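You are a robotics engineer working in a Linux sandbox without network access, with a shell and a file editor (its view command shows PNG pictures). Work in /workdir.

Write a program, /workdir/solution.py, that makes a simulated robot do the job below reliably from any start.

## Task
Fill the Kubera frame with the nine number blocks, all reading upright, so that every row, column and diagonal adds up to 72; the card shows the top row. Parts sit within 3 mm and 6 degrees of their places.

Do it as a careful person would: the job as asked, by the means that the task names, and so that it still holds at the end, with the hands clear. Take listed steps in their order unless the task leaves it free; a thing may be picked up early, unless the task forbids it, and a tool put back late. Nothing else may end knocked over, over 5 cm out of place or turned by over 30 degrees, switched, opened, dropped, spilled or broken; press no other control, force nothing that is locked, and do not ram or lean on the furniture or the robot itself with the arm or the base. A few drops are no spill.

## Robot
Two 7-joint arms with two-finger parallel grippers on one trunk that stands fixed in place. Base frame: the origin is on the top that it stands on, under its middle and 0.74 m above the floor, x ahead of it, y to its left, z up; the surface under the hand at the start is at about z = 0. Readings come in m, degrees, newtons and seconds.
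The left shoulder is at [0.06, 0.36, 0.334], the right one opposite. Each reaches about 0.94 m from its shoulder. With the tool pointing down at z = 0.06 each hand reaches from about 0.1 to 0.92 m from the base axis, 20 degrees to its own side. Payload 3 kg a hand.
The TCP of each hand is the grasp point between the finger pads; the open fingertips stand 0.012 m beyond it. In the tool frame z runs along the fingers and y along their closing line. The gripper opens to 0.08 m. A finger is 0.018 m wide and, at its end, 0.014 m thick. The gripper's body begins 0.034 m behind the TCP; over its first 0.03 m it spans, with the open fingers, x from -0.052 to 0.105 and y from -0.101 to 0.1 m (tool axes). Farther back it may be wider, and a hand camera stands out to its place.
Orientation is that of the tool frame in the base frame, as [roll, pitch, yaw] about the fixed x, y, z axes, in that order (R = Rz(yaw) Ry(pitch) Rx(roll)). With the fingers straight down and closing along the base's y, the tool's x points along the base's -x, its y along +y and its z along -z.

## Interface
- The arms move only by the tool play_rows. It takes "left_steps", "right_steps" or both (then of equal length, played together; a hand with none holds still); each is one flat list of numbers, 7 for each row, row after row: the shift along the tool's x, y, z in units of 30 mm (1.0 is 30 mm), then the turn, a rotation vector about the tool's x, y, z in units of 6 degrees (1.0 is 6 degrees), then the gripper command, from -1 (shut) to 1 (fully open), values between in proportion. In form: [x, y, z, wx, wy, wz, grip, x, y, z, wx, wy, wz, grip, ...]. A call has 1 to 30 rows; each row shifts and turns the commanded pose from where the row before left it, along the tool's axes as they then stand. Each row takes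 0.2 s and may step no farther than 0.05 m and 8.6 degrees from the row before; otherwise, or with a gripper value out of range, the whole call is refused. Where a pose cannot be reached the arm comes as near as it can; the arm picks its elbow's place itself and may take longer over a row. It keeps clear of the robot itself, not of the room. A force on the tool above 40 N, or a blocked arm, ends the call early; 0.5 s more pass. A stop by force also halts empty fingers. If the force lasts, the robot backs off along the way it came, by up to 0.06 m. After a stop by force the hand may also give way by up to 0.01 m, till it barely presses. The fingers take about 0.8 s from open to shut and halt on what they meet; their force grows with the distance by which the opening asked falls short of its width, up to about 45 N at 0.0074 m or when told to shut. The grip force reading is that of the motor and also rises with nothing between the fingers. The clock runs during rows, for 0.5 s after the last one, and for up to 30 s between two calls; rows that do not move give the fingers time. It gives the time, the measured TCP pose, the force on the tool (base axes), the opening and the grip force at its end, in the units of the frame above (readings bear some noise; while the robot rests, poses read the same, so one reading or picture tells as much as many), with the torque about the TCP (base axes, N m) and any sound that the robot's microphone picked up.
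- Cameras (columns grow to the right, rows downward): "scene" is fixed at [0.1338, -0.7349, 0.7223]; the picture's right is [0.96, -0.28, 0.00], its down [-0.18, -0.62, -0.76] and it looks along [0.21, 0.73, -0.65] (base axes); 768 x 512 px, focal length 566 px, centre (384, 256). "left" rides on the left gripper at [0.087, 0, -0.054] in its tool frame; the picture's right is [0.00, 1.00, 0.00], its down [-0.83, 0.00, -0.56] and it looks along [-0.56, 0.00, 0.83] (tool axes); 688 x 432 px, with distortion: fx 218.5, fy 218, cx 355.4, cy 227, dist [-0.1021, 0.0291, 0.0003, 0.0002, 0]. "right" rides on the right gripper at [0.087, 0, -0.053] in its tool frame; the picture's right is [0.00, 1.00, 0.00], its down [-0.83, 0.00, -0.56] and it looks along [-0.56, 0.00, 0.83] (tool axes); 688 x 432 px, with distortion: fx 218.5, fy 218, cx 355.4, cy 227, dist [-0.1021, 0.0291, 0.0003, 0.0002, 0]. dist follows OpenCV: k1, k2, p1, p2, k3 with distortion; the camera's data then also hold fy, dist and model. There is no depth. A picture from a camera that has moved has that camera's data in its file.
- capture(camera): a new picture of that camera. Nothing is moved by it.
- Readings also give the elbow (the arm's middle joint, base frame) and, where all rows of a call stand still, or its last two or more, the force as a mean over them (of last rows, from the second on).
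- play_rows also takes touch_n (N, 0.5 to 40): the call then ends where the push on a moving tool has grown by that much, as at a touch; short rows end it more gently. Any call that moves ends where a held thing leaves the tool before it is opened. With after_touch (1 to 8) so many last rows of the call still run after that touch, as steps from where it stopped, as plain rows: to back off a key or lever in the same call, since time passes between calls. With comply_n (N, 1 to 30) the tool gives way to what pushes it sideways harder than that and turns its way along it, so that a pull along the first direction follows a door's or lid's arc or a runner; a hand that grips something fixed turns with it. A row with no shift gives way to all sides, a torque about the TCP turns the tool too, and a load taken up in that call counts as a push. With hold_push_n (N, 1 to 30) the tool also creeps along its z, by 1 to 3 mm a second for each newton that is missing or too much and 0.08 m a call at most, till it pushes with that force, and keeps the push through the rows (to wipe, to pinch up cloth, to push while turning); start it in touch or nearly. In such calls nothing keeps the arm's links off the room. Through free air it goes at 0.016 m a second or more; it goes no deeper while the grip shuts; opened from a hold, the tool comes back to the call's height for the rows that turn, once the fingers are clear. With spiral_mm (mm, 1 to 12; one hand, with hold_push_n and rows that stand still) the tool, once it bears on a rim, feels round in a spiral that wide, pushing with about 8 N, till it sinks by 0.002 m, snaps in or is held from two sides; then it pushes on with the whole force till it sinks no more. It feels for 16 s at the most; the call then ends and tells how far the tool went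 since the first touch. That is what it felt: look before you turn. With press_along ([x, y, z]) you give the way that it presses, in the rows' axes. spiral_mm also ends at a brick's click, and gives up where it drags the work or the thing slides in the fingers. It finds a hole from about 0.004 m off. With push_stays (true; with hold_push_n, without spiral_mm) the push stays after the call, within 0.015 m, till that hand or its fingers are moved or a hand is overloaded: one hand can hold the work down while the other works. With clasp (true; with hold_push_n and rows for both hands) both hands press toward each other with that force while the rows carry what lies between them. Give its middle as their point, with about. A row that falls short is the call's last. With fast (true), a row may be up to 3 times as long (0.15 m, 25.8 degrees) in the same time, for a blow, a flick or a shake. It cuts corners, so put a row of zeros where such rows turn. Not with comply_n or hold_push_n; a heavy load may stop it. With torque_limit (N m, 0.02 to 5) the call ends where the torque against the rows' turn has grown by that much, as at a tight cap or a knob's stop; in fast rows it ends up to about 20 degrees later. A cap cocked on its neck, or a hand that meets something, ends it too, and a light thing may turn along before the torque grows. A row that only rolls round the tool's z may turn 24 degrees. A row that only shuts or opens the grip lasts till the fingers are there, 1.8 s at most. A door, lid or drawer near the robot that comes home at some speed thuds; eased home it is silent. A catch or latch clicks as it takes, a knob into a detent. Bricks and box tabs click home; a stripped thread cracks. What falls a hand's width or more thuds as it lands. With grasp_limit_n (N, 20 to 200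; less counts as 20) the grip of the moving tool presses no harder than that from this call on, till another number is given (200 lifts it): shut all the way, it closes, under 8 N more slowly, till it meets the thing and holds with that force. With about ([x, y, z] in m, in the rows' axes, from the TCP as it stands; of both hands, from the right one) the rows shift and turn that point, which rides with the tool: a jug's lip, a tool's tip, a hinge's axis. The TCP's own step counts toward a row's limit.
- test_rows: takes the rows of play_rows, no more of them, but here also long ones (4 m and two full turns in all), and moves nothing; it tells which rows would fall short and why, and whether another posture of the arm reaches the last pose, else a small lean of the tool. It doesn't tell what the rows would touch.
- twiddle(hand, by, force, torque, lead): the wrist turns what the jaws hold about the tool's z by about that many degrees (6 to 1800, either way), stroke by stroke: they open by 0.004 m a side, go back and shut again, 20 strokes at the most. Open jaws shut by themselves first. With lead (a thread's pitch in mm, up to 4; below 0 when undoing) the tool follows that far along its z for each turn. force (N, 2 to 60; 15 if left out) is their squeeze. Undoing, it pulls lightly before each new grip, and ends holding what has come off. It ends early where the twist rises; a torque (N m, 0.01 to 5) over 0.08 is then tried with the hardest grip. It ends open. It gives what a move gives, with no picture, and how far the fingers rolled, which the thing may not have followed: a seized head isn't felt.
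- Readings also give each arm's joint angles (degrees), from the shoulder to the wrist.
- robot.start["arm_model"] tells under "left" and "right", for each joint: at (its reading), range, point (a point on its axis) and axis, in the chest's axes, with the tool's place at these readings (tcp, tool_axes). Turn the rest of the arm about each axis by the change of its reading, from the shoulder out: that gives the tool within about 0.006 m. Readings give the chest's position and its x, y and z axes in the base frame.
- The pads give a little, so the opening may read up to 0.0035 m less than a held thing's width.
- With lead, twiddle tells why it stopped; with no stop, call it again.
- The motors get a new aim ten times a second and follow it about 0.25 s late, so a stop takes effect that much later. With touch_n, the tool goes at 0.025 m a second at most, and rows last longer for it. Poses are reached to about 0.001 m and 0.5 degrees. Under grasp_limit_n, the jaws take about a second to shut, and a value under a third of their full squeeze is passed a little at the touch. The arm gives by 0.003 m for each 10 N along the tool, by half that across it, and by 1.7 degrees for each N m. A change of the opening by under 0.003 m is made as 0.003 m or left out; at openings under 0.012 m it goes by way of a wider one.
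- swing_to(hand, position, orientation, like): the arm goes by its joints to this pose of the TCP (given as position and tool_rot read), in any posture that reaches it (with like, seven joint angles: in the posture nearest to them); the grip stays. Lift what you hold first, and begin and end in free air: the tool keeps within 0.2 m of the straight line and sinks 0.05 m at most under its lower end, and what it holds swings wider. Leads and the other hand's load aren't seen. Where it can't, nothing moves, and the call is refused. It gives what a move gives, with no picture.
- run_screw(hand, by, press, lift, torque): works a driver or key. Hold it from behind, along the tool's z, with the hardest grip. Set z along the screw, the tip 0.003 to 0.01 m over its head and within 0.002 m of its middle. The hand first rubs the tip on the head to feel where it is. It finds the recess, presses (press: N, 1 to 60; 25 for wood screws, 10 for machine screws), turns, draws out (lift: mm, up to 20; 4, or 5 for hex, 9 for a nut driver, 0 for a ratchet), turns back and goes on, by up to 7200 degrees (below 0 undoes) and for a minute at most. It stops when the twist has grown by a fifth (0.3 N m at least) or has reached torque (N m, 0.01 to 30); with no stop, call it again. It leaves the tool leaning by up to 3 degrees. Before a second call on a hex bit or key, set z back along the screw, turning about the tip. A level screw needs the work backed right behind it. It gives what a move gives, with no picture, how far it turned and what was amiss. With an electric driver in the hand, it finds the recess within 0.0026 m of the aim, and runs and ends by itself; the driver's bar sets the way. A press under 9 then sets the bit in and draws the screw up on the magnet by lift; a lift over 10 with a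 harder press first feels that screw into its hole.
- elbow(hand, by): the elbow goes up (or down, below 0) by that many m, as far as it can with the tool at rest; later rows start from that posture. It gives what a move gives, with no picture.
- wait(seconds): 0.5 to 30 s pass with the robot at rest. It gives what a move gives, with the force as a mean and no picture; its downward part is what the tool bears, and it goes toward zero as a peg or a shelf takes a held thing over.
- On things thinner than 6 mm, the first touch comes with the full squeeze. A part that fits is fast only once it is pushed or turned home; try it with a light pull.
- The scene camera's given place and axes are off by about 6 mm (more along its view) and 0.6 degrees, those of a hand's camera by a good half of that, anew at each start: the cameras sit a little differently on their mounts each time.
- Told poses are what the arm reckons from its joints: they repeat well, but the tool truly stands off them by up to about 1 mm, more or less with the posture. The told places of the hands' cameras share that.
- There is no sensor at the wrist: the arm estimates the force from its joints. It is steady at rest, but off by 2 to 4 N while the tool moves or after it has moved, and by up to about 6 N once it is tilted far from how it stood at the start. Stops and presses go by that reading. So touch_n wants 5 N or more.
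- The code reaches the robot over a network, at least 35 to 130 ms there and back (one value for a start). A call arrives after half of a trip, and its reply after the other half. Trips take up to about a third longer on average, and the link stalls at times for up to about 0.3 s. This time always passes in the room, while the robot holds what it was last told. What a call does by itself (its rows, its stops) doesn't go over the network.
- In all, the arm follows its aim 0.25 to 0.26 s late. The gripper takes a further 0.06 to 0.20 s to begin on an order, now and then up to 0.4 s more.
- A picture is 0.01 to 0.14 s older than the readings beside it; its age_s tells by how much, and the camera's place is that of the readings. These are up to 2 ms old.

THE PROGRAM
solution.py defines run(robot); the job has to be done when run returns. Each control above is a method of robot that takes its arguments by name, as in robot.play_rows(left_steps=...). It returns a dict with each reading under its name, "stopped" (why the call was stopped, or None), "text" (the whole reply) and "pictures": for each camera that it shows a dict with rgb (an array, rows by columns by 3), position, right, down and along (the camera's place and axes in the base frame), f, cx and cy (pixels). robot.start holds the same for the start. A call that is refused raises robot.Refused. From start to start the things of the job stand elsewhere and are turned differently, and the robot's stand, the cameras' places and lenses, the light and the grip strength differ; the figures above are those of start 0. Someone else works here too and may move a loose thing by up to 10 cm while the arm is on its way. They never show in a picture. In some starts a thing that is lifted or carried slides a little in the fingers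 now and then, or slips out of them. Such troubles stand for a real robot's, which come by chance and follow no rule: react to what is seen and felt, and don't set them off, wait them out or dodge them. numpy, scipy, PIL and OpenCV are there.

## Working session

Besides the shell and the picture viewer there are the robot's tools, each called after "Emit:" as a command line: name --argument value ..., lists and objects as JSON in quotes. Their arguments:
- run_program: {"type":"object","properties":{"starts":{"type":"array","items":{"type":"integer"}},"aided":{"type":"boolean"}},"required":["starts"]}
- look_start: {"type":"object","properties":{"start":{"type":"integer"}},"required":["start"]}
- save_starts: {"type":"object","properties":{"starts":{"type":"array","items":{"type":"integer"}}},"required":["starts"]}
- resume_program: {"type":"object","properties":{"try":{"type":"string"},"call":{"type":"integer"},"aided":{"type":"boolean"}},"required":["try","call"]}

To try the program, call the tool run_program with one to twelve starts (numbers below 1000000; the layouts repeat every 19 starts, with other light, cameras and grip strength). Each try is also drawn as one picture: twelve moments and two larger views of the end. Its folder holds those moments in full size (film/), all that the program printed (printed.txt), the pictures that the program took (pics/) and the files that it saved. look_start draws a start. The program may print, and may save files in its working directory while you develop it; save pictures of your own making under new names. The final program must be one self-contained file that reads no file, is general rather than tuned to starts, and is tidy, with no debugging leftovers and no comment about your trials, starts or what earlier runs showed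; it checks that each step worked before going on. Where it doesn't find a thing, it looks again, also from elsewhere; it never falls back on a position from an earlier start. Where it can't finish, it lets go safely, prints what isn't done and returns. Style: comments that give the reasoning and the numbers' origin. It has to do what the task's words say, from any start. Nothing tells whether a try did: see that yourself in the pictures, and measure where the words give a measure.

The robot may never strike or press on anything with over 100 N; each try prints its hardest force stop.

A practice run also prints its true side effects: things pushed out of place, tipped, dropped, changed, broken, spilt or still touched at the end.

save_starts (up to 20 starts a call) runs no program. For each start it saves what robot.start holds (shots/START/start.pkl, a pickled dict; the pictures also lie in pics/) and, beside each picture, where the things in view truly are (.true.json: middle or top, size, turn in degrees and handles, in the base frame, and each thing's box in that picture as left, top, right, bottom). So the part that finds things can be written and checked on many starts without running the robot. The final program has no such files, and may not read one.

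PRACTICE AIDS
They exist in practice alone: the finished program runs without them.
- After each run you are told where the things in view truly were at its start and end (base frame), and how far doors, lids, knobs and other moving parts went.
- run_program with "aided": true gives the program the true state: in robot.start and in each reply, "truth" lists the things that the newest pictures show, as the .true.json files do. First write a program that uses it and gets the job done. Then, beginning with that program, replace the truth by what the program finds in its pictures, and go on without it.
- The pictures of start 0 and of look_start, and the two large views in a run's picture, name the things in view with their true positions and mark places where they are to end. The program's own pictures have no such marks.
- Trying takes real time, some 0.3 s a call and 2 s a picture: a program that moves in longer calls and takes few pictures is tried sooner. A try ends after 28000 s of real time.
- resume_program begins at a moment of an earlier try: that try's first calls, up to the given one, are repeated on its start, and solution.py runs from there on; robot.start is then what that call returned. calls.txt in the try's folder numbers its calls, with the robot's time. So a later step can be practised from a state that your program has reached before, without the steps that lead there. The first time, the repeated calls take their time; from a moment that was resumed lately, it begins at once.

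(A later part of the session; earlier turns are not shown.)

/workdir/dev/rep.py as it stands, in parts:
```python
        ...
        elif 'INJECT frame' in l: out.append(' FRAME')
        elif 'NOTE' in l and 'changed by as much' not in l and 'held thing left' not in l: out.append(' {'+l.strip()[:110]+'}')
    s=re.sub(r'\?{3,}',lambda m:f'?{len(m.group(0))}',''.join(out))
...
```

```bash
cd /workdir && sed -i "s/elif 'NOTE' in l and 'changed by as much' not in l/elif 'INJECT frame' in l: out.append(' FRAME')\n        elif 'NOTE' in l and 'changed by as much' not in l and 'held thing left' not in l/" dev/rep.py; python3 dev/rep.py 016
```

```text
016_start213  None 23l [#36 injected drop z=0.03 tilt=90] 23rL-15(relay270) 23r. 21r. 25r [#139 the block left the fingers] 27l [#160 injected drop z=0.048 tilt=0] 27l FRAME [#174 the block left the fingers] 27l. 25lL15 [#212 the block left the fingers] 25lL15 [#230 injected drop z=0.024 tilt=180] 25lL-28(relay90) 25lL-15(relay90) 25l. 20l [#324 injected drop z=0.048 tilt=0] 26l. 20lL15. 22l [#389 injected drop z=0.048 tilt=0] 28r. 22rs FRAME. 24ls [#476 injected drop z=0.047 tilt=90] 24ls(relay0) 24lL-15(relay270) 24ls [#549 injected drop z=0.051 tilt=73] 24rL15(relay0) 24rL-15(relay90) 24r(relay0) 24rs [#636 the block left the fingers] 24rL-15(relay270) 24rs [#679 injected drop z=0.048 tilt=90] 24rs(relay0) 24rL-15(relay90) 24rs [#755 injected drop z=0.05 tilt=42] None 24rs(relay135) 24rs <#832 moved 24> [#833 the block left the fingers] 24rL-28(relay180) 24rL-15(relay90) 24rs. => The square is complete.
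016_start224  None 25l [#37 injected drop z=0.048 tilt=0] 25l. 23l [#77 injected drop z=0.048 tilt=0] 21lL15 <#91 moved 21> [#92 the left hand was stopped on its way] 27lL15 [#110 injected drop z=0.03 tilt=90] 23r. 27r(relay180) 27lL-28(relay90) 27l FRAME. 21l [#264 there is no clear way] 21l. 22r [#313 injected drop z=0.043 tilt=84] 22r(relay270) 22rL46(relay270) 20r [#386 injected drop z=0.034 tilt=131] 20r(relay270) 20rL-15(relay270) 26rx. 20rL15. 22l. 28rL-15(relay0) 28rs [#562 injected drop z=0.048 tilt=0] 28ls FRAME. 24l(relay0) 24ls [#630 injected drop z=0.047 tilt=90] 24ls(relay0) 24lL-28(relay90) 24ls [#702 injected drop z=0.048 tilt=0] 24ls [#720 injected drop z=0.048 tilt=0] 24lL15s [#737 injected drop z=0.047 tilt=90] 24ls(relay0) 24lL-28(relay90) 24lL15s. => The square is complete.
016_start226  None?6 25l. 21l {#75 NOTE left hand out of reach, approached as far as the arm can: row 7 (row 7: the arm would meet the other } [#75 the left hand was stopped on its way] {#76 NOTE left hand out of reach, approached as far as the arm can: row 1 (row 1: the arm would meet the other } 21lL15. 23lL15 FRAME. 27lL15. 22l. 26l [#199 injected drop z=0.03 tilt=90] 26rL46(relay180) 28r(relay0) 28l [#300 injected drop z=0.048 tilt=0] 28lL15. 26lL15s [#352 block 26 is not where it was] 26lL-28(relay270) 26l [#395 block 26 cannot be read in the fingers] 26lL15. 20lL-15(relay90) 20l FRAME. 24rL15s [#488 injected drop z=0.048 tilt=0] 24ls [#508 injected drop z=0.048 tilt=0] 24ls [#525 injected drop z=0.042 tilt=90] None?? 24r(relay270) [#604 the fingers did not close on block 24]? None?? None None => Not done: blocks [24] are not in their pockets.
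016_start227  {#1 NOTE head pan, tilt: [-18.6, 61.7]} {#2 NOTE head pan, tilt: [-18.6, 61.7]} {#4 NOTE head pan, tilt: [-18.6, 61.7]} {#5 NOTE head pan, tilt: [-18.6, 61.7]} {#6 NOTE head pan, tilt: [-18.6, 61.7]} {#8 NOTE head pan, tilt: [-18.6, 61.7]} None {#11 NOTE head pan, tilt: [-18.6, 61.7]} {#14 NOTE head pan, tilt: [-18.6, 61.7]} {#17 NOTE head pan, tilt: [-18.6, 61.7]} {#20 NOTE head pan, tilt: [-18.6, 61.7]} {#23 NOTE head pan, tilt: [-18.6, 61.7]} 27l {#26 NOTE head pan, tilt: [-18.6, 61.7]} {#27 NOTE head pan, tilt: [-18.6, 61.7]} {#29 NOTE head pan, tilt: [-18.6, 61.7]} {#30 NOTE head pan, tilt: [-18.6, 61.7]} {#31 NOTE head pan, tilt: [-18.6, 61.7]} {#33 NOTE head pan, tilt: [-18.6, 61.7]} {#34 NOTE head pan, tilt: [-18.6, 61.7]} {#36 NOTE head pan, tilt: [-18.6, 61.7]} {#38 NOTE head pan, tilt: [-18.6, 61.7]} {#39 NOTE head pan, tilt: [-18.6, 61.7]}. {#42 NOTE head pan, tilt: [-18.6, 61.7]} {#43 NOTE head pan, tilt: [-18.6, 61.7]} {#44 NOTE head pan, tilt: [-18.6, 61.7]} {#45 NOTE head pan, tilt: [-18.6, 61.7]} {#47 NOTE head pan, tilt: [-18.6, 61.7]} {#48 NOTE head pan, tilt: [-18.6, 61.7]} 25l {#51 NOTE head pan, tilt: [-18.6, 61.7]} {#53 NOTE head pan, tilt: [-18.6, 61.7]} {#54 NOTE head pan, tilt: [-18.6, 61.7]} {#56 NOTE head pan, tilt: [-18.6, 61.7]} {#57 NOTE head pan, tilt: [-18.6, 61.7]} {#59 NOTE head pan, tilt: [-18.6, 61.7]} {#61 NOTE head pan, tilt: [-18.6, 61.7]} {#62 NOTE head pan, tilt: [-18.6, 61.7]} {#63 NOTE head pan, tilt: [-18.6, 61.7]} {#64 NOTE head pan, tilt: [-18.6, 61.7]}x {#66 NOTE head pan, tilt: [-18.6, 61.7]} {#68 NOTE head pan, tilt: [-18.6, 61.7]} {#69 NOTE head pan, tilt: [-18.6, 61.7]} {#70 NOTE head pan, tilt: [-18.6, 61.7]}. {#72 NOTE head pan, tilt: [-18.6, 61.7]} {#73 NOTE head pan, tilt: [-18.6, 61.7]} {#74 NOTE head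 pan, tilt: [-18.6, 61.7]} {#75 NOTE head pan, tilt: [-18.6, 61.7]} {#77 NOTE head pan, tilt: [-18.6, 61.7]} {#78 NOTE head pan, tilt: [-18.6, 61.7]} 23lL15 {#81 NOTE head pan, tilt: [-18.6, 61.7]} {#83 NOTE head pan, tilt: [-18.6, 61.7]} {#84 NOTE head pan, tilt: [-18.6, 61.7]} {#86 NOTE head pan, tilt: [-18.6, 61.7]} FRAME {#87 NOTE head pan, tilt: [-18.6, 61.7]} {#90 NOTE head pan, tilt: [-18.6, 61.7]} {#92 NOTE head pan, tilt: [-18.6, 61.7]} {#94 NOTE head pan, tilt: [-18.6, 61.7]} {#96 NOTE head pan, tilt: [-18.6, 61.7]} {#97 NOTE head pan, tilt: [-18.6, 61.7]} {#98 NOTE head pan, tilt: [-18.6, 61.7]} {#99 NOTE head pan, tilt: [-18.6, 61.7]} {#100 NOTE head pan, tilt: [-18.6, 61.7]}. {#102 NOTE head pan, tilt: [-18.6, 61.7]} {#103 NOTE head pan, tilt: [-18.6, 61.7]} {#104 NOTE head pan, tilt: [-18.6, 61.7]} {#105 NOTE head pan, tilt: [-18.6, 61.7]} {#107 NOTE head pan, tilt: [-18.6, 61.7]} {#108 NOTE head pan, tilt: [-18.6, 61.7]} 21ls {#111 NOTE head pan, tilt: [-18.6, 61.7]} {#113 NOTE head pan, tilt: [-18.6, 61.7]} {#114 NOTE head pan, tilt: [-18.6, 61.7]} {#115 NOTE head pan, tilt: [-18.6, 61.7]} {#117 NOTE head pan, tilt: [-18.6, 61.7]} {#118 NOTE head pan, tilt: [-18.6, 61.7]} {#120 NOTE head pan, tilt: [-18.6, 61.7]} {#122 NOTE head pan, tilt: [-18.6, 61.7]} {#123 NOTE head pan, tilt: [-18.6, 61.7]} {#124 NOTE head pan, tilt: [-18.6, 61.7]} {#125 NOTE head pan, tilt: [-18.6, 61.7]}. {#127 NOTE head pan, tilt: [-18.6, 61.7]} {#128 NOTE head pan, tilt: [-18.6, 61.7]} {#129 NOTE head pan, tilt: [-18.6, 61.7]} {#130 NOTE head pan, tilt: [-18.6, 61.7]} {#132 NOTE head pan, tilt: [-18.6, 61.7]} {#133 NOTE head pan, tilt: [-18.6, 61.7]} 22l {#136 NOTE head pan, tilt: [-18.6, 61.7]} {#138 NOTE head pan, tilt: [-18.6, 61.7]} {#139 NOTE head pan, tilt: [-18.6, 61.7]} {#141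 NOTE head pan, tilt: [-18.6, 61.7]} {#142 NOTE head pan, tilt: [-18.6, 61.7]} {#144 NOTE head pan, tilt: [-18.6, 61.7]} {#146 NOTE head pan, tilt: [-18.6, 61.7]}x {#148 NOTE head pan, tilt: [-18.6, 61.7]} {#150 NOTE head pan, tilt: [-18.6, 61.7]} {#151 NOTE head pan, tilt: [-18.6, 61.7]} {#152 NOTE head pan, tilt: [-18.6, 61.7]} {#153 NOTE head pan, tilt: [-18.6, 61.7]}x {#155 NOTE the left tool went since the first touch: [-0.0004, 0.0001, -0.0105] head pan, tilt: [-18.6, 61.7] s} {#158 NOTE head pan, tilt: [-18.6, 61.7]} {#159 NOTE head pan, tilt: [-18.6, 61.7]} {#160 NOTE head pan, tilt: [-18.6, 61.7]} {#161 NOTE head pan, tilt: [-18.6, 61.7]} {#163 NOTE head pan, tilt: [-18.6, 61.7]} {#164 NOTE head pan, tilt: [-18.6, 61.7]} 26l {#167 NOTE head pan, tilt: [-18.6, 61.7]} {#169 NOTE head pan, tilt: [-18.6, 61.7]} {#170 NOTE head pan, tilt: [-18.6, 61.7]} {#172 NOTE head pan, tilt: [-18.6, 61.7]} {#173 NOTE head pan, tilt: [-18.6, 61.7]} {#174 NOTE head pan, tilt: [-18.6, 61.7]} {#175 NOTE head pan, tilt: [-18.6, 61.7]} {#176 NOTE head pan, tilt: [-18.6, 61.7]} [#176 injected drop z=0.048 tilt=0] {#177 NOTE head pan, tilt: [-18.6, 61.7]} {#178 NOTE head pan, tilt: [-18.6, 61.7]} {#180 NOTE head pan, tilt: [-18.6, 61.7]} 20lL15 {#183 NOTE head pan, tilt: [-18.6, 61.7]} {#184 NOTE head pan, tilt: [-18.6, 61.7]} {#186 NOTE head pan, tilt: [-18.6, 61.7]} {#187 NOTE head pan, tilt: [-18.6, 61.7]} {#188 NOTE head pan, tilt: [-18.6, 61.7]} {#190 NOTE head pan, tilt: [-18.6, 61.7]} {#191 NOTE head pan, tilt: [-18.6, 61.7]} {#193 NOTE head pan, tilt: [-18.6, 61.7]} {#195 NOTE head pan, tilt: [-18.6, 61.7]} {#196 NOTE head pan, tilt: [-18.6, 61.7]} {#197 NOTE head pan, tilt: [-18.6, 61.7]}. {#199 NOTE head pan, tilt: [-18.6, 61.7]} {#200 NOTE head pan, tilt: [-18.6, 61.7]} {#201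 NOTE head pan, tilt: [-18.6, 61.7]} {#202 NOTE head pan, tilt: [-18.6, 61.7]} {#204 NOTE head pan, tilt: [-18.6, 61.7]} {#205 NOTE head pan, tilt: [-18.6, 61.7]} 26ls {#208 NOTE head pan, tilt: [-18.6, 61.7]} {#210 NOTE head pan, tilt: [-18.6, 61.7]} {#211 NOTE head pan, tilt: [-18.6, 61.7]} {#213 NOTE head pan, tilt: [-18.6, 61.7]} {#214 NOTE head pan, tilt: [-18.6, 61.7]} {#216 NOTE head pan, tilt: [-18.6, 61.7]} {#218 NOTE head pan, tilt: [-18.6, 61.7]} {#219 NOTE head pan, tilt: [-18.6, 61.7]}. {#221 NOTE head pan, tilt: [-18.6, 61.7]} {#222 NOTE head pan, tilt: [-18.6, 61.7]} {#223 NOTE head pan, tilt: [-18.6, 61.7]} {#224 NOTE head pan, tilt: [-18.6, 61.7]} {#225 NOTE head pan, tilt: [-18.6, 61.7]} {#227 NOTE head pan, tilt: [-18.6, 61.7]} {#228 NOTE head pan, tilt: [-18.6, 61.7]} {#231 NOTE head pan, tilt: [-18.6, 61.7]} {#232 NOTE head pan, tilt: [-18.6, 61.7]} {#233 NOTE head pan, tilt: [-18.6, 61.7]} {#235 NOTE head pan, tilt: [-18.6, 61.7]} {#238 NOTE head pan, tilt: [-18.6, 61.7]} {#241 NOTE head pan, tilt: [-18.6, 61.7]} 28rs {#244 NOTE head pan, tilt: [-18.6, 61.7]} {#245 NOTE head pan, tilt: [-18.6, 61.7]} {#247 NOTE head pan, tilt: [-18.6, 61.7]} {#248 NOTE head pan, tilt: [-18.6, 61.7]} {#249 NOTE head pan, tilt: [-18.6, 61.7]} {#251 NOTE head pan, tilt: [-18.6, 61.7]} {#252 NOTE head pan, tilt: [-18.6, 61.7]} {#253 NOTE head pan, tilt: [-18.6, 61.7]} {#254 NOTE head pan, tilt: [-18.6, 61.7]} {#255 NOTE head pan, tilt: [-18.6, 61.7]} [#255 injected drop z=0.066 tilt=0] {#256 NOTE head pan, tilt: [-18.6, 61.7]} {#257 NOTE head pan, tilt: [-18.6, 61.7]} {#259 NOTE head pan, tilt: [-18.6, 61.7]} 28r(relay90) {#262 NOTE head pan, tilt: [-18.6, 61.7]} {#263 NOTE head pan, tilt: [-18.6, 61.7]} {#265 NOTE head pan, tilt: [-18.6, 61.7]} {#266 NOTE head pan, tilt: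 [-18.6, 61.7]} {#268 NOTE head pan, tilt: [-18.6, 61.7]} {#270 NOTE head pan, tilt: [-18.6, 61.7]} {#272 NOTE head pan, tilt: [-18.6, 61.7]} {#274 NOTE head pan, tilt: [-18.6, 61.7]} {#275 NOTE head pan, tilt: [-18.6, 61.7]} 28rL15s {#278 NOTE head pan, tilt: [-18.6, 61.7]} {#279 NOTE head pan, tilt: [-18.6, 61.7]} {#281 NOTE head pan, tilt: [-18.6, 61.7]} {#282 NOTE head pan, tilt: [-18.6, 61.7]} {#283 NOTE head pan, tilt: [-18.6, 61.7]} {#285 NOTE head pan, tilt: [-18.6, 61.7]} FRAME {#286 NOTE head pan, tilt: [-18.6, 61.7]} {#289 NOTE head pan, tilt: [-18.6, 61.7]} {#291 NOTE head pan, tilt: [-18.6, 61.7]} {#293 NOTE head pan, tilt: [-18.6, 61.7]} {#295 NOTE head pan, tilt: [-18.6, 61.7]} {#296 NOTE head pan, tilt: [-18.6, 61.7]} {#297 NOTE head pan, tilt: [-18.6, 61.7]}. {#299 NOTE head pan, tilt: [-18.6, 61.7]} {#300 NOTE head pan, tilt: [-18.6, 61.7]} {#301 NOTE head pan, tilt: [-18.6, 61.7]} {#302 NOTE head pan, tilt: [-18.6, 61.7]} {#304 NOTE head pan, tilt: [-18.6, 61.7]} {#305 NOTE head pan, tilt: [-18.6, 61.7]} 24rL46s(relay270) {#308 NOTE head pan, tilt: [-18.6, 61.7]} {#310 NOTE head pan, tilt: [-18.6, 61.7]} {#311 NOTE head pan, tilt: [-18.6, 61.7]} {#312 NOTE head pan, tilt: [-18.6, 61.7]} {#314 NOTE head pan, tilt: [-18.6, 61.7]} {#316 NOTE head pan, tilt: [-18.6, 61.7]} {#318 NOTE head pan, tilt: [-18.6, 61.7]} {#319 NOTE head pan, tilt: [-18.6, 61.7]} {#320 NOTE head pan, tilt: [-18.6, 61.7]} {#321 NOTE head pan, tilt: [-18.6, 61.7]} 24rs {#324 NOTE head pan, tilt: [-18.6, 61.7]} {#325 NOTE head pan, tilt: [-18.6, 61.7]} {#327 NOTE head pan, tilt: [-18.6, 61.7]} {#328 NOTE head pan, tilt: [-18.6, 61.7]} {#330 NOTE head pan, tilt: [-18.6, 61.7]} {#331 NOTE head pan, tilt: [-18.6, 61.7]} {#332 NOTE head pan, tilt: [-18.6, 61.7]} {#333 NOTE head pan, tilt: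 [-18.6, 61.7]} {#334 NOTE head pan, tilt: [-18.6, 61.7]} [#334 injected drop z=0.046 tilt=24] {#335 NOTE head pan, tilt: [-18.6, 61.7]} {#336 NOTE head pan, tilt: [-18.6, 61.7]} {#338 NOTE head pan, tilt: [-18.6, 61.7]} 24rs(relay45) {#341 NOTE head pan, tilt: [-18.6, 61.7]} {#342 NOTE head pan, tilt: [-18.6, 61.7]} {#344 NOTE head pan, tilt: [-18.6, 61.7]} {#345 NOTE head pan, tilt: [-18.6, 61.7]} {#346 NOTE head pan, tilt: [-18.6, 61.7]} {#348 NOTE head pan, tilt: [-18.6, 61.7]} {#350 NOTE head pan, tilt: [-18.6, 61.7]} {#352 NOTE head pan, tilt: [-18.6, 61.7]} {#353 NOTE head pan, tilt: [-18.6, 61.7]} {#354 NOTE head pan, tilt: [-18.6, 61.7]} {#355 NOTE head pan, tilt: [-18.6, 61.7]} 24rs {#358 NOTE head pan, tilt: [-18.6, 61.7]} {#359 NOTE head pan, tilt: [-18.6, 61.7]} {#361 NOTE head pan, tilt: [-18.6, 61.7]} {#362 NOTE head pan, tilt: [-18.6, 61.7]} {#363 NOTE head pan, tilt: [-18.6, 61.7]} {#365 NOTE head pan, tilt: [-18.6, 61.7]} {#366 NOTE head pan, tilt: [-18.6, 61.7]} {#367 NOTE head pan, tilt: [-18.6, 61.7]} {#368 NOTE head pan, tilt: [-18.6, 61.7]} {#369 NOTE head pan, tilt: [-18.6, 61.7]} [#369 injected drop z=0.048 tilt=40] {#370 NOTE head pan, tilt: [-18.6, 61.7]} {#371 NOTE head pan, tilt: [-18.6, 61.7]} {#373 NOTE head pan, tilt: [-18.6, 61.7]} {#376 NOTE head pan, tilt: [-18.6, 61.7]} {#379 NOTE head pan, tilt: [-18.6, 61.7]} {#382 NOTE head pan, tilt: [-18.6, 61.7]} 24rL30s(relay270) {#385 NOTE head pan, tilt: [-18.6, 61.7]} {#386 NOTE head pan, tilt: [-18.6, 61.7]} {#387 NOTE head pan, tilt: [-18.6, 61.7]} {#389 NOTE head pan, tilt: [-18.6, 61.7]} {#390 NOTE head pan, tilt: [-18.6, 61.7]} {#391 NOTE head pan, tilt: [-18.6, 61.7]} {#393 NOTE head pan, tilt: [-18.6, 61.7]} {#395 NOTE head pan, tilt: [-18.6, 61.7]} {#397 NOTE head pan, tilt: [-18.6, 61.7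]} {#399 NOTE head pan, tilt: [-18.6, 61.7]} {#400 NOTE head pan, tilt: [-18.6, 61.7]} 24rs {#403 NOTE head pan, tilt: [-18.6, 61.7]} {#404 NOTE head pan, tilt: [-18.6, 61.7]} {#406 NOTE head pan, tilt: [-18.6, 61.7]} {#407 NOTE head pan, tilt: [-18.6, 61.7]} {#409 NOTE head pan, tilt: [-18.6, 61.7]} {#410 NOTE head pan, tilt: [-18.6, 61.7]} {#411 NOTE head pan, tilt: [-18.6, 61.7]} {#412 NOTE head pan, tilt: [-18.6, 61.7]} {#413 NOTE head pan, tilt: [-18.6, 61.7]} [#413 injected drop z=0.041 tilt=19] {#414 NOTE head pan, tilt: [-18.6, 61.7]} {#415 NOTE head pan, tilt: [-18.6, 61.7]} {#417 NOTE head pan, tilt: [-18.6, 61.7]} None {#420 NOTE head pan, tilt: [-18.6, 61.7]} {#421 NOTE head pan, tilt: [-18.6, 61.7]} {#423 NOTE head pan, tilt: [-18.6, 61.7]} {#426 NOTE head pan, tilt: [-18.6, 61.7]} None {#429 NOTE head pan, tilt: [-18.6, 61.7]} {#430 NOTE head pan, tilt: [-18.6, 61.7]} {#432 NOTE head pan, tilt: [-18.6, 61.7]} {#435 NOTE head pan, tilt: [-18.6, 61.7]} None {#438 NOTE head pan, tilt: [-18.6, 61.7]} {#439 NOTE head pan, tilt: [-18.6, 61.7]} {#441 NOTE head pan, tilt: [-18.6, 61.7]} {#444 NOTE head pan, tilt: [-18.6, 61.7]} None {#447 NOTE head pan, tilt: [-18.6, 61.7]} {#448 NOTE head pan, tilt: [-18.6, 61.7]} => Not done: blocks [24] are not in their pockets.
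```

```bash
cd /workdir/dev; wc -l p*.py; cat build.sh; cat p0_head.py p1_geom.py
```

```text
   74 p0_head.py
  184 p1_geom.py
  506 p2_vision.py
  160 p3_arm.py
  686 p4_job.py
   19 post.py
 1629 total
#!/bin/bash
# build.sh [final]
cd /workdir
cat dev/p[0-9]*.py > dev/all.py
grep -v '#DBG' dev/all.py > dev/sol.py
if [ "$1" = final ]; then cp dev/sol.py solution.py; else cat dev/all.py dev/dbg.py > solution.py; fi
python3 -c "import ast;ast.parse(open('solution.py').read())"
"""Fill the Kubera frame with the nine number blocks.

The hand cameras find the frame, read the card and read the blocks.  Each block is then gripped,
measured in the fingers against its pocket, fed in by touch and pressed down.  A block that no
single grip can bring to its pocket is first set down on the felt and gripped anew.

Poses are 4 x 4 matrices in the base frame, lengths are in metres and angles in degrees.  The pose
of a block, the frame or the card lies on its printed face: x to the reader's right, y up the print,
z out of the face.
"""
import itertools
from collections import Counter, namedtuple

import cv2
import numpy as np
from scipy.ndimage import gaussian_filter1d, map_coordinates
from scipy.spatial.transform import Rotation

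# ---------------------------------------------------------------------------------------------
# The things of the job, as measured in calibrated close-up pictures and by touch
# ---------------------------------------------------------------------------------------------
TOTAL = 72
NUMBERS = range(20, 29)
FELT_Z = 0.009                        # top of the felt board; the table is at 0
BLOCK, BLOCK_HEIGHT = 0.041, 0.030
BLOCK_SIZE = np.array([BLOCK, BLOCK, BLOCK_HEIGHT])
FRAME_Z = FELT_Z + 0.024              # top of the frame; its origin is over the middle pocket
POCKET, POCKET_DEPTH, PITCH = 0.042, 0.012, 0.057
PROUD = BLOCK_HEIGHT - POCKET_DEPTH   # how far a seated block stands out of the frame
CELLS = list(itertools.product(range(3), range(3)))     # (row, column), row 0 next to the label
# Rectangles are (centre x, centre y, width, height).
BOARD = (0, 0, 0.54, 0.26)
FRAME_OUTLINE = (0, 0.012, 0.184, 0.208)
FRAME_LABEL = (0, 0.0982, 0.110, 0.022)
# The card's origin is where the middle line of its face would meet the table.
CARD_SLOPE = 60
CARD_SHEET = (0, 0.156, 0.420, 0.298)
CARD_PANEL = (-0.0835, 0.136, 0.218, 0.238)
CARD_TILE, CARD_PITCH, CARD_MIDDLE_TILE = 0.064, 0.0695, (-0.0835, 0.126)
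CARD_PRINT_SCALE = 1.59               # the card's numbers against those on the blocks

# Outlines of a block's second digit, in 0.1 mm from the middle of the face; "/" begins a hole.
# The first digit stands DIGIT_STEP to the left, and the line runs below both.
DIGIT_STEP = 156
UNDERLINE = "-110,-117 110,-117 110,-140 -110,-140"
DIGITS = {
    0: "80,127 49,123 29,107 16,83 10,41 12,-4 22,-41 42,-63 71,-72 104,-67 125,-51 139,-20 "
       "144,20 142,64 130,100 109,120 / 75,96 88,94 97,86 104,65 105,9 100,-23 93,-36 80,-42 "
       "66,-40 54,-29 49,8 49,53 53,77 60,91",
    1: "66,124 19,94 18,71 24,67 60,89 65,84 65,-35 61,-40 21,-41 17,-47 17,-66 24,-69 147,-70 "
       "150,-61 148,-40 109,-40 104,-35 103,120 98,125",
    2: "39,118 20,101 12,81 12,71 47,69 59,92 77,96 91,93 100,83 102,63 90,44 38,-2 20,-23 9,-42 "
       "8,-66 13,-69 140,-70 143,-64 143,-44 140,-39 62,-39 56,-35 62,-24 114,18 134,42 142,70 "
       "136,98 120,115 98,124 67,126",
    3: "66,129 45,124 28,114 15,98 9,80 14,75 41,73 46,75 55,92 66,98 83,98 95,91 101,77 98,59 "
       "85,48 56,44 55,22 59,15 85,13 98,7 106,-6 105,-24 93,-37 74,-40 56,-34 42,-12 11,-15 "
       "6,-22 15,-44 31,-60 52,-69 80,-72 103,-68 122,-61 134,-50 142,-36 146,-17 143,2 134,17 "
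       "109,31 136,54 141,82 133,104 118,119 94,128",
    4: "88,123 81,119 3,0 2,-25 8,-29 85,-29 89,-35 89,-61 93,-69 119,-69 126,-65 127,-32 "
       "151,-28 152,-8 148,-2 130,-1 126,4 126,119 121,123 / 90,78 89,2 84,-2 39,-1 38,5 83,74",
    5: "134,126 27,125 20,123 14,20 20,17 49,18 68,29 87,29 101,20 109,1 106,-23 96,-35 80,-41 "
       "59,-37 43,-17 11,-21 10,-28 17,-45 35,-62 60,-70 94,-70 121,-59 139,-40 147,-17 147,9 "
       "142,27 131,44 116,54 100,60 77,60 55,52 52,56 55,97 132,97 136,101 137,114",
    6: "76,128 48,121 26,100 12,66 8,17 15,-25 28,-49 41,-60 58,-69 85,-72 111,-66 132,-51 "
       "143,-28 146,1 138,31 116,51 86,56 67,52 51,41 46,44 52,74 60,88 72,96 90,96 107,78 "
       "140,84 132,104 119,118 101,126 / 79,27 95,22 103,12 107,-2 106,-17 100,-31 90,-39 79,-41 "
       "68,-38 58,-31 50,-12 50,6 55,15 63,23",
    7: "138,123 16,124 11,120 11,98 15,93 99,93 104,89 70,36 51,-3 40,-41 39,-64 43,-69 72,-70 "
       "78,-67 82,-30 96,14 142,95 143,118",
    8: "82,129 52,127 33,118 18,104 11,81 17,53 40,34 18,20 10,3 7,-16 11,-36 19,-49 36,-63 "
       "68,-71 103,-68 125,-58 140,-40 146,-17 145,-1 138,17 113,36 131,50 138,64 140,82 136,99 "
       "129,111 112,123 / 66,21 88,20 102,10 106,-8 105,-22 101,-33 90,-42 68,-43 56,-37 50,-28 "
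       "47,-16 48,2 54,13 / 64,101 86,101 100,89 100,62 87,48 63,49 52,63 51,88",
}

# ---------------------------------------------------------------------------------------------
# The robot, from its data sheet
# ---------------------------------------------------------------------------------------------
HANDS = ("left", "right")
SIDE = {"left": 1, "right": -1}
FULL_OPENING = 0.08
FINGERTIP = 0.012                     # beyond the TCP
DOWN = np.diag([-1.0, 1.0, -1.0, 1.0])    # fingers down, camera on the robot's side


# ---------------------------------------------------------------------------------------------
# Poses and boxes
# ---------------------------------------------------------------------------------------------
def shift(x=0.0, y=0.0, z=0.0):
    pose = np.eye(4)
    pose[:3, 3] = x, y, z
    return pose


def turn(x=0.0, y=0.0, z=0.0):
    """The turn with this rotation vector."""
    pose = np.eye(4)
    pose[:3, :3] = cv2.Rodrigues(np.radians([x, y, z]))[0]
    return pose


def nudge(step):
    """A small change of pose: three shifts in mm, then three turns in degrees."""
    return shift(*np.multiply(step[:3], 0.001)) @ turn(*step[3:6])


def inverse(pose):
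    return np.linalg.inv(pose)


def apply(pose, points):
    return np.asarray(points) @ pose[:3, :3].T + pose[:3, 3]


def moved_to(pose, position):
    return shift(*(position - pose[:3, 3])) @ pose


def length(vectors):
    return np.linalg.norm(vectors, axis=-1)


def unit(vectors):
    return vectors / np.maximum(length(vectors), 1e-12)[..., None]


def rotation_vector(pose):
    return Rotation.from_matrix(pose[:3, :3]).as_rotvec(degrees=True)


def near(a, b, distance, angle):
    between = inverse(a) @ b
    return length(between[:3, 3]) <= distance and length(rotation_vector(between)) <= angle


def wrap(angle):
    return (angle + 180) % 360 - 180


def bearing(vector):
    return np.degrees(np.arctan2(vector[1], vector[0]))


def slant(vector):
    """Angle between a unit vector and straight up."""
    return np.degrees(np.arccos(np.clip(vector[2], -1, 1)))


def level(pose, z):
    """The same place and heading, but lying flat at height z."""
    return shift(*pose[:2, 3], z) @ turn(z=bearing(pose[:3, 0]))


def plane_grid(xs, ys):
    x, y = np.meshgrid(xs, ys)
    return np.stack([x, y, np.zeros_like(x)], -1)


def centred(count, step):
    return (np.arange(count) - (count - 1) / 2) * step


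def pocket_centre(cell):
    return (cell[1] - 1) * PITCH, (1 - cell[0]) * PITCH


def seat(cell, lift=-POCKET_DEPTH):
    """A block's pose on the frame, in or over a pocket, with its foot so far above the frame's top."""
    return shift(*pocket_centre(cell), BLOCK_HEIGHT + lift)


def tile_centre(cell):
    return (CARD_MIDDLE_TILE[0] + (cell[1] - 1) * CARD_PITCH,
            CARD_MIDDLE_TILE[1] + (1 - cell[0]) * CARD_PITCH)


Box = namedtuple("Box", "pose half")


def box(pose, xs, ys, zs):
    """The box that spans these ranges in the axes of pose."""
    spans = np.array([xs, ys, zs], float)
    return Box(pose @ shift(*spans.mean(1)), np.abs(spans[:, 1] - spans[:, 0]) / 2)


GROUND = box(np.eye(4), (-2, 2), (-2, 2), (-1, FELT_Z))
# The post between the arms (foot, bracket, pole) and the arms' own feet and columns.
FIXTURES = [box(np.eye(4), (-0.055, 0.055), (-0.055, 0.055), (0, 0.1)),
            box(np.eye(4), (-0.12, 0.08), (-0.032, 0.032), (0, 0.15)),
            box(np.eye(4), (-0.035, 0.035), (-0.035, 0.035), (0, 1))] + [
    box(shift(0.06, 0.36 * side), xs, ys, zs) for side in (-1, 1) for xs, ys, zs in (
        ((-0.15, 0.075), (-0.07, 0.07), (0, 0.14)), ((-0.058, 0.058), (-0.058, 0.058), (0.14, 0.4)))]


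def block_box(pose):
    return box(pose, (-BLOCK / 2, BLOCK / 2), (-BLOCK / 2, BLOCK / 2), (-BLOCK_HEIGHT, 0))


def breadth(held):
    """How wide a block is along the closing line, given its pose in the tool's axes."""
    return np.abs(held[1, :3]) @ BLOCK_SIZE


def frame_box(pose):
    _, y, width, height = FRAME_OUTLINE
    return box(pose, (-width / 2, width / 2), (y - height / 2, y + height / 2), (FELT_Z - FRAME_Z, 0))


def card_box(pose):
    """The card and the stand behind it, with 10 mm to spare: a touch could topple it."""
    _, y, width, height = CARD_SHEET
    return box(pose, (-width / 2 - 0.01, width / 2 + 0.01), (-0.05, y + height / 2 + 0.01), (-0.18, 0.01))


def finger_boxes(tool, opening):
    """A finger is 14.5 mm thick at its tip and thickens in steps to 27 mm at its root."""
    steps = ((0.0155, 0.008, FINGERTIP), (0.018, 0.002, 0.008), (0.021, -0.007, 0.002),
             (0.027, -0.034, -0.007))
    return [box(tool, (-0.01, 0.01), (side * opening / 2, side * (opening / 2 + thick)), (back, front))
            for side in (-1, 1) for thick, back, front in steps]


def hand_boxes(tool, opening):
    return finger_boxes(tool, opening) + [
        box(tool, (-0.04, 0.04), (-0.105, 0.105), (-0.11, -0.033)),      # the gripper's body
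        box(tool, (-0.053, 0.107), (-0.025, 0.025), (-0.12, -0.033)),    # the camera on its rod
        box(tool, (-0.075, 0.075), (-0.075, 0.075), (-0.30, -0.11))]     # the wrist


def clearance(some, others):
    """The least gap between two sets of boxes, by separating axes; below 0 they overlap."""
    if not some or not others:
        return np.inf
    a, b = np.broadcast_arrays(np.array([one.pose for one in some])[:, None],
                               np.array([one.pose for one in others])[None])
    axes_a, axes_b = a[..., :3, :3].swapaxes(2, 3), b[..., :3, :3].swapaxes(2, 3)
    crossed = np.cross(axes_a[:, :, :, None], axes_b[:, :, None]).reshape(*a.shape[:2], 9, 3)
    axes = np.concatenate([axes_a, axes_b, unit(crossed + 1e-9)], 2)
    apart = np.abs(np.einsum("nmkc,nmc->nmk", axes, b[..., :3, 3] - a[..., :3, 3]))
    apart -= np.einsum("nmkj,nj->nmk", np.abs(axes @ a[..., :3, :3]), [one.half for one in some])
    apart -= np.einsum("nmkj,mj->nmk", np.abs(axes @ b[..., :3, :3]), [one.half for one in others])
    return apart.max(2).min()


def solve(residuals, start, spread, rounds, outlier=np.inf, probe=0.002):
    """Gauss-Newton least squares.  Each unknown is expected within its spread of 0, and residuals
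    beyond outlier lose weight.  Slopes are taken over a step of probe."""
    x = np.array(start, float)
    stiffness = 1 / np.square(np.maximum(spread, 1e-6))
    for _ in range(rounds):
        errors = residuals(x)
        slopes = np.array([residuals(x + step) - errors for step in probe * np.eye(len(x))]) / probe
        weighted = slopes / (1 + (errors / outlier) ** 2)
        step = np.linalg.solve(weighted @ slopes.T + np.diag(stiffness), weighted @ errors + stiffness * x)
        x -= step
        if np.abs(step).max() < 0.01:
            break
    return x
```

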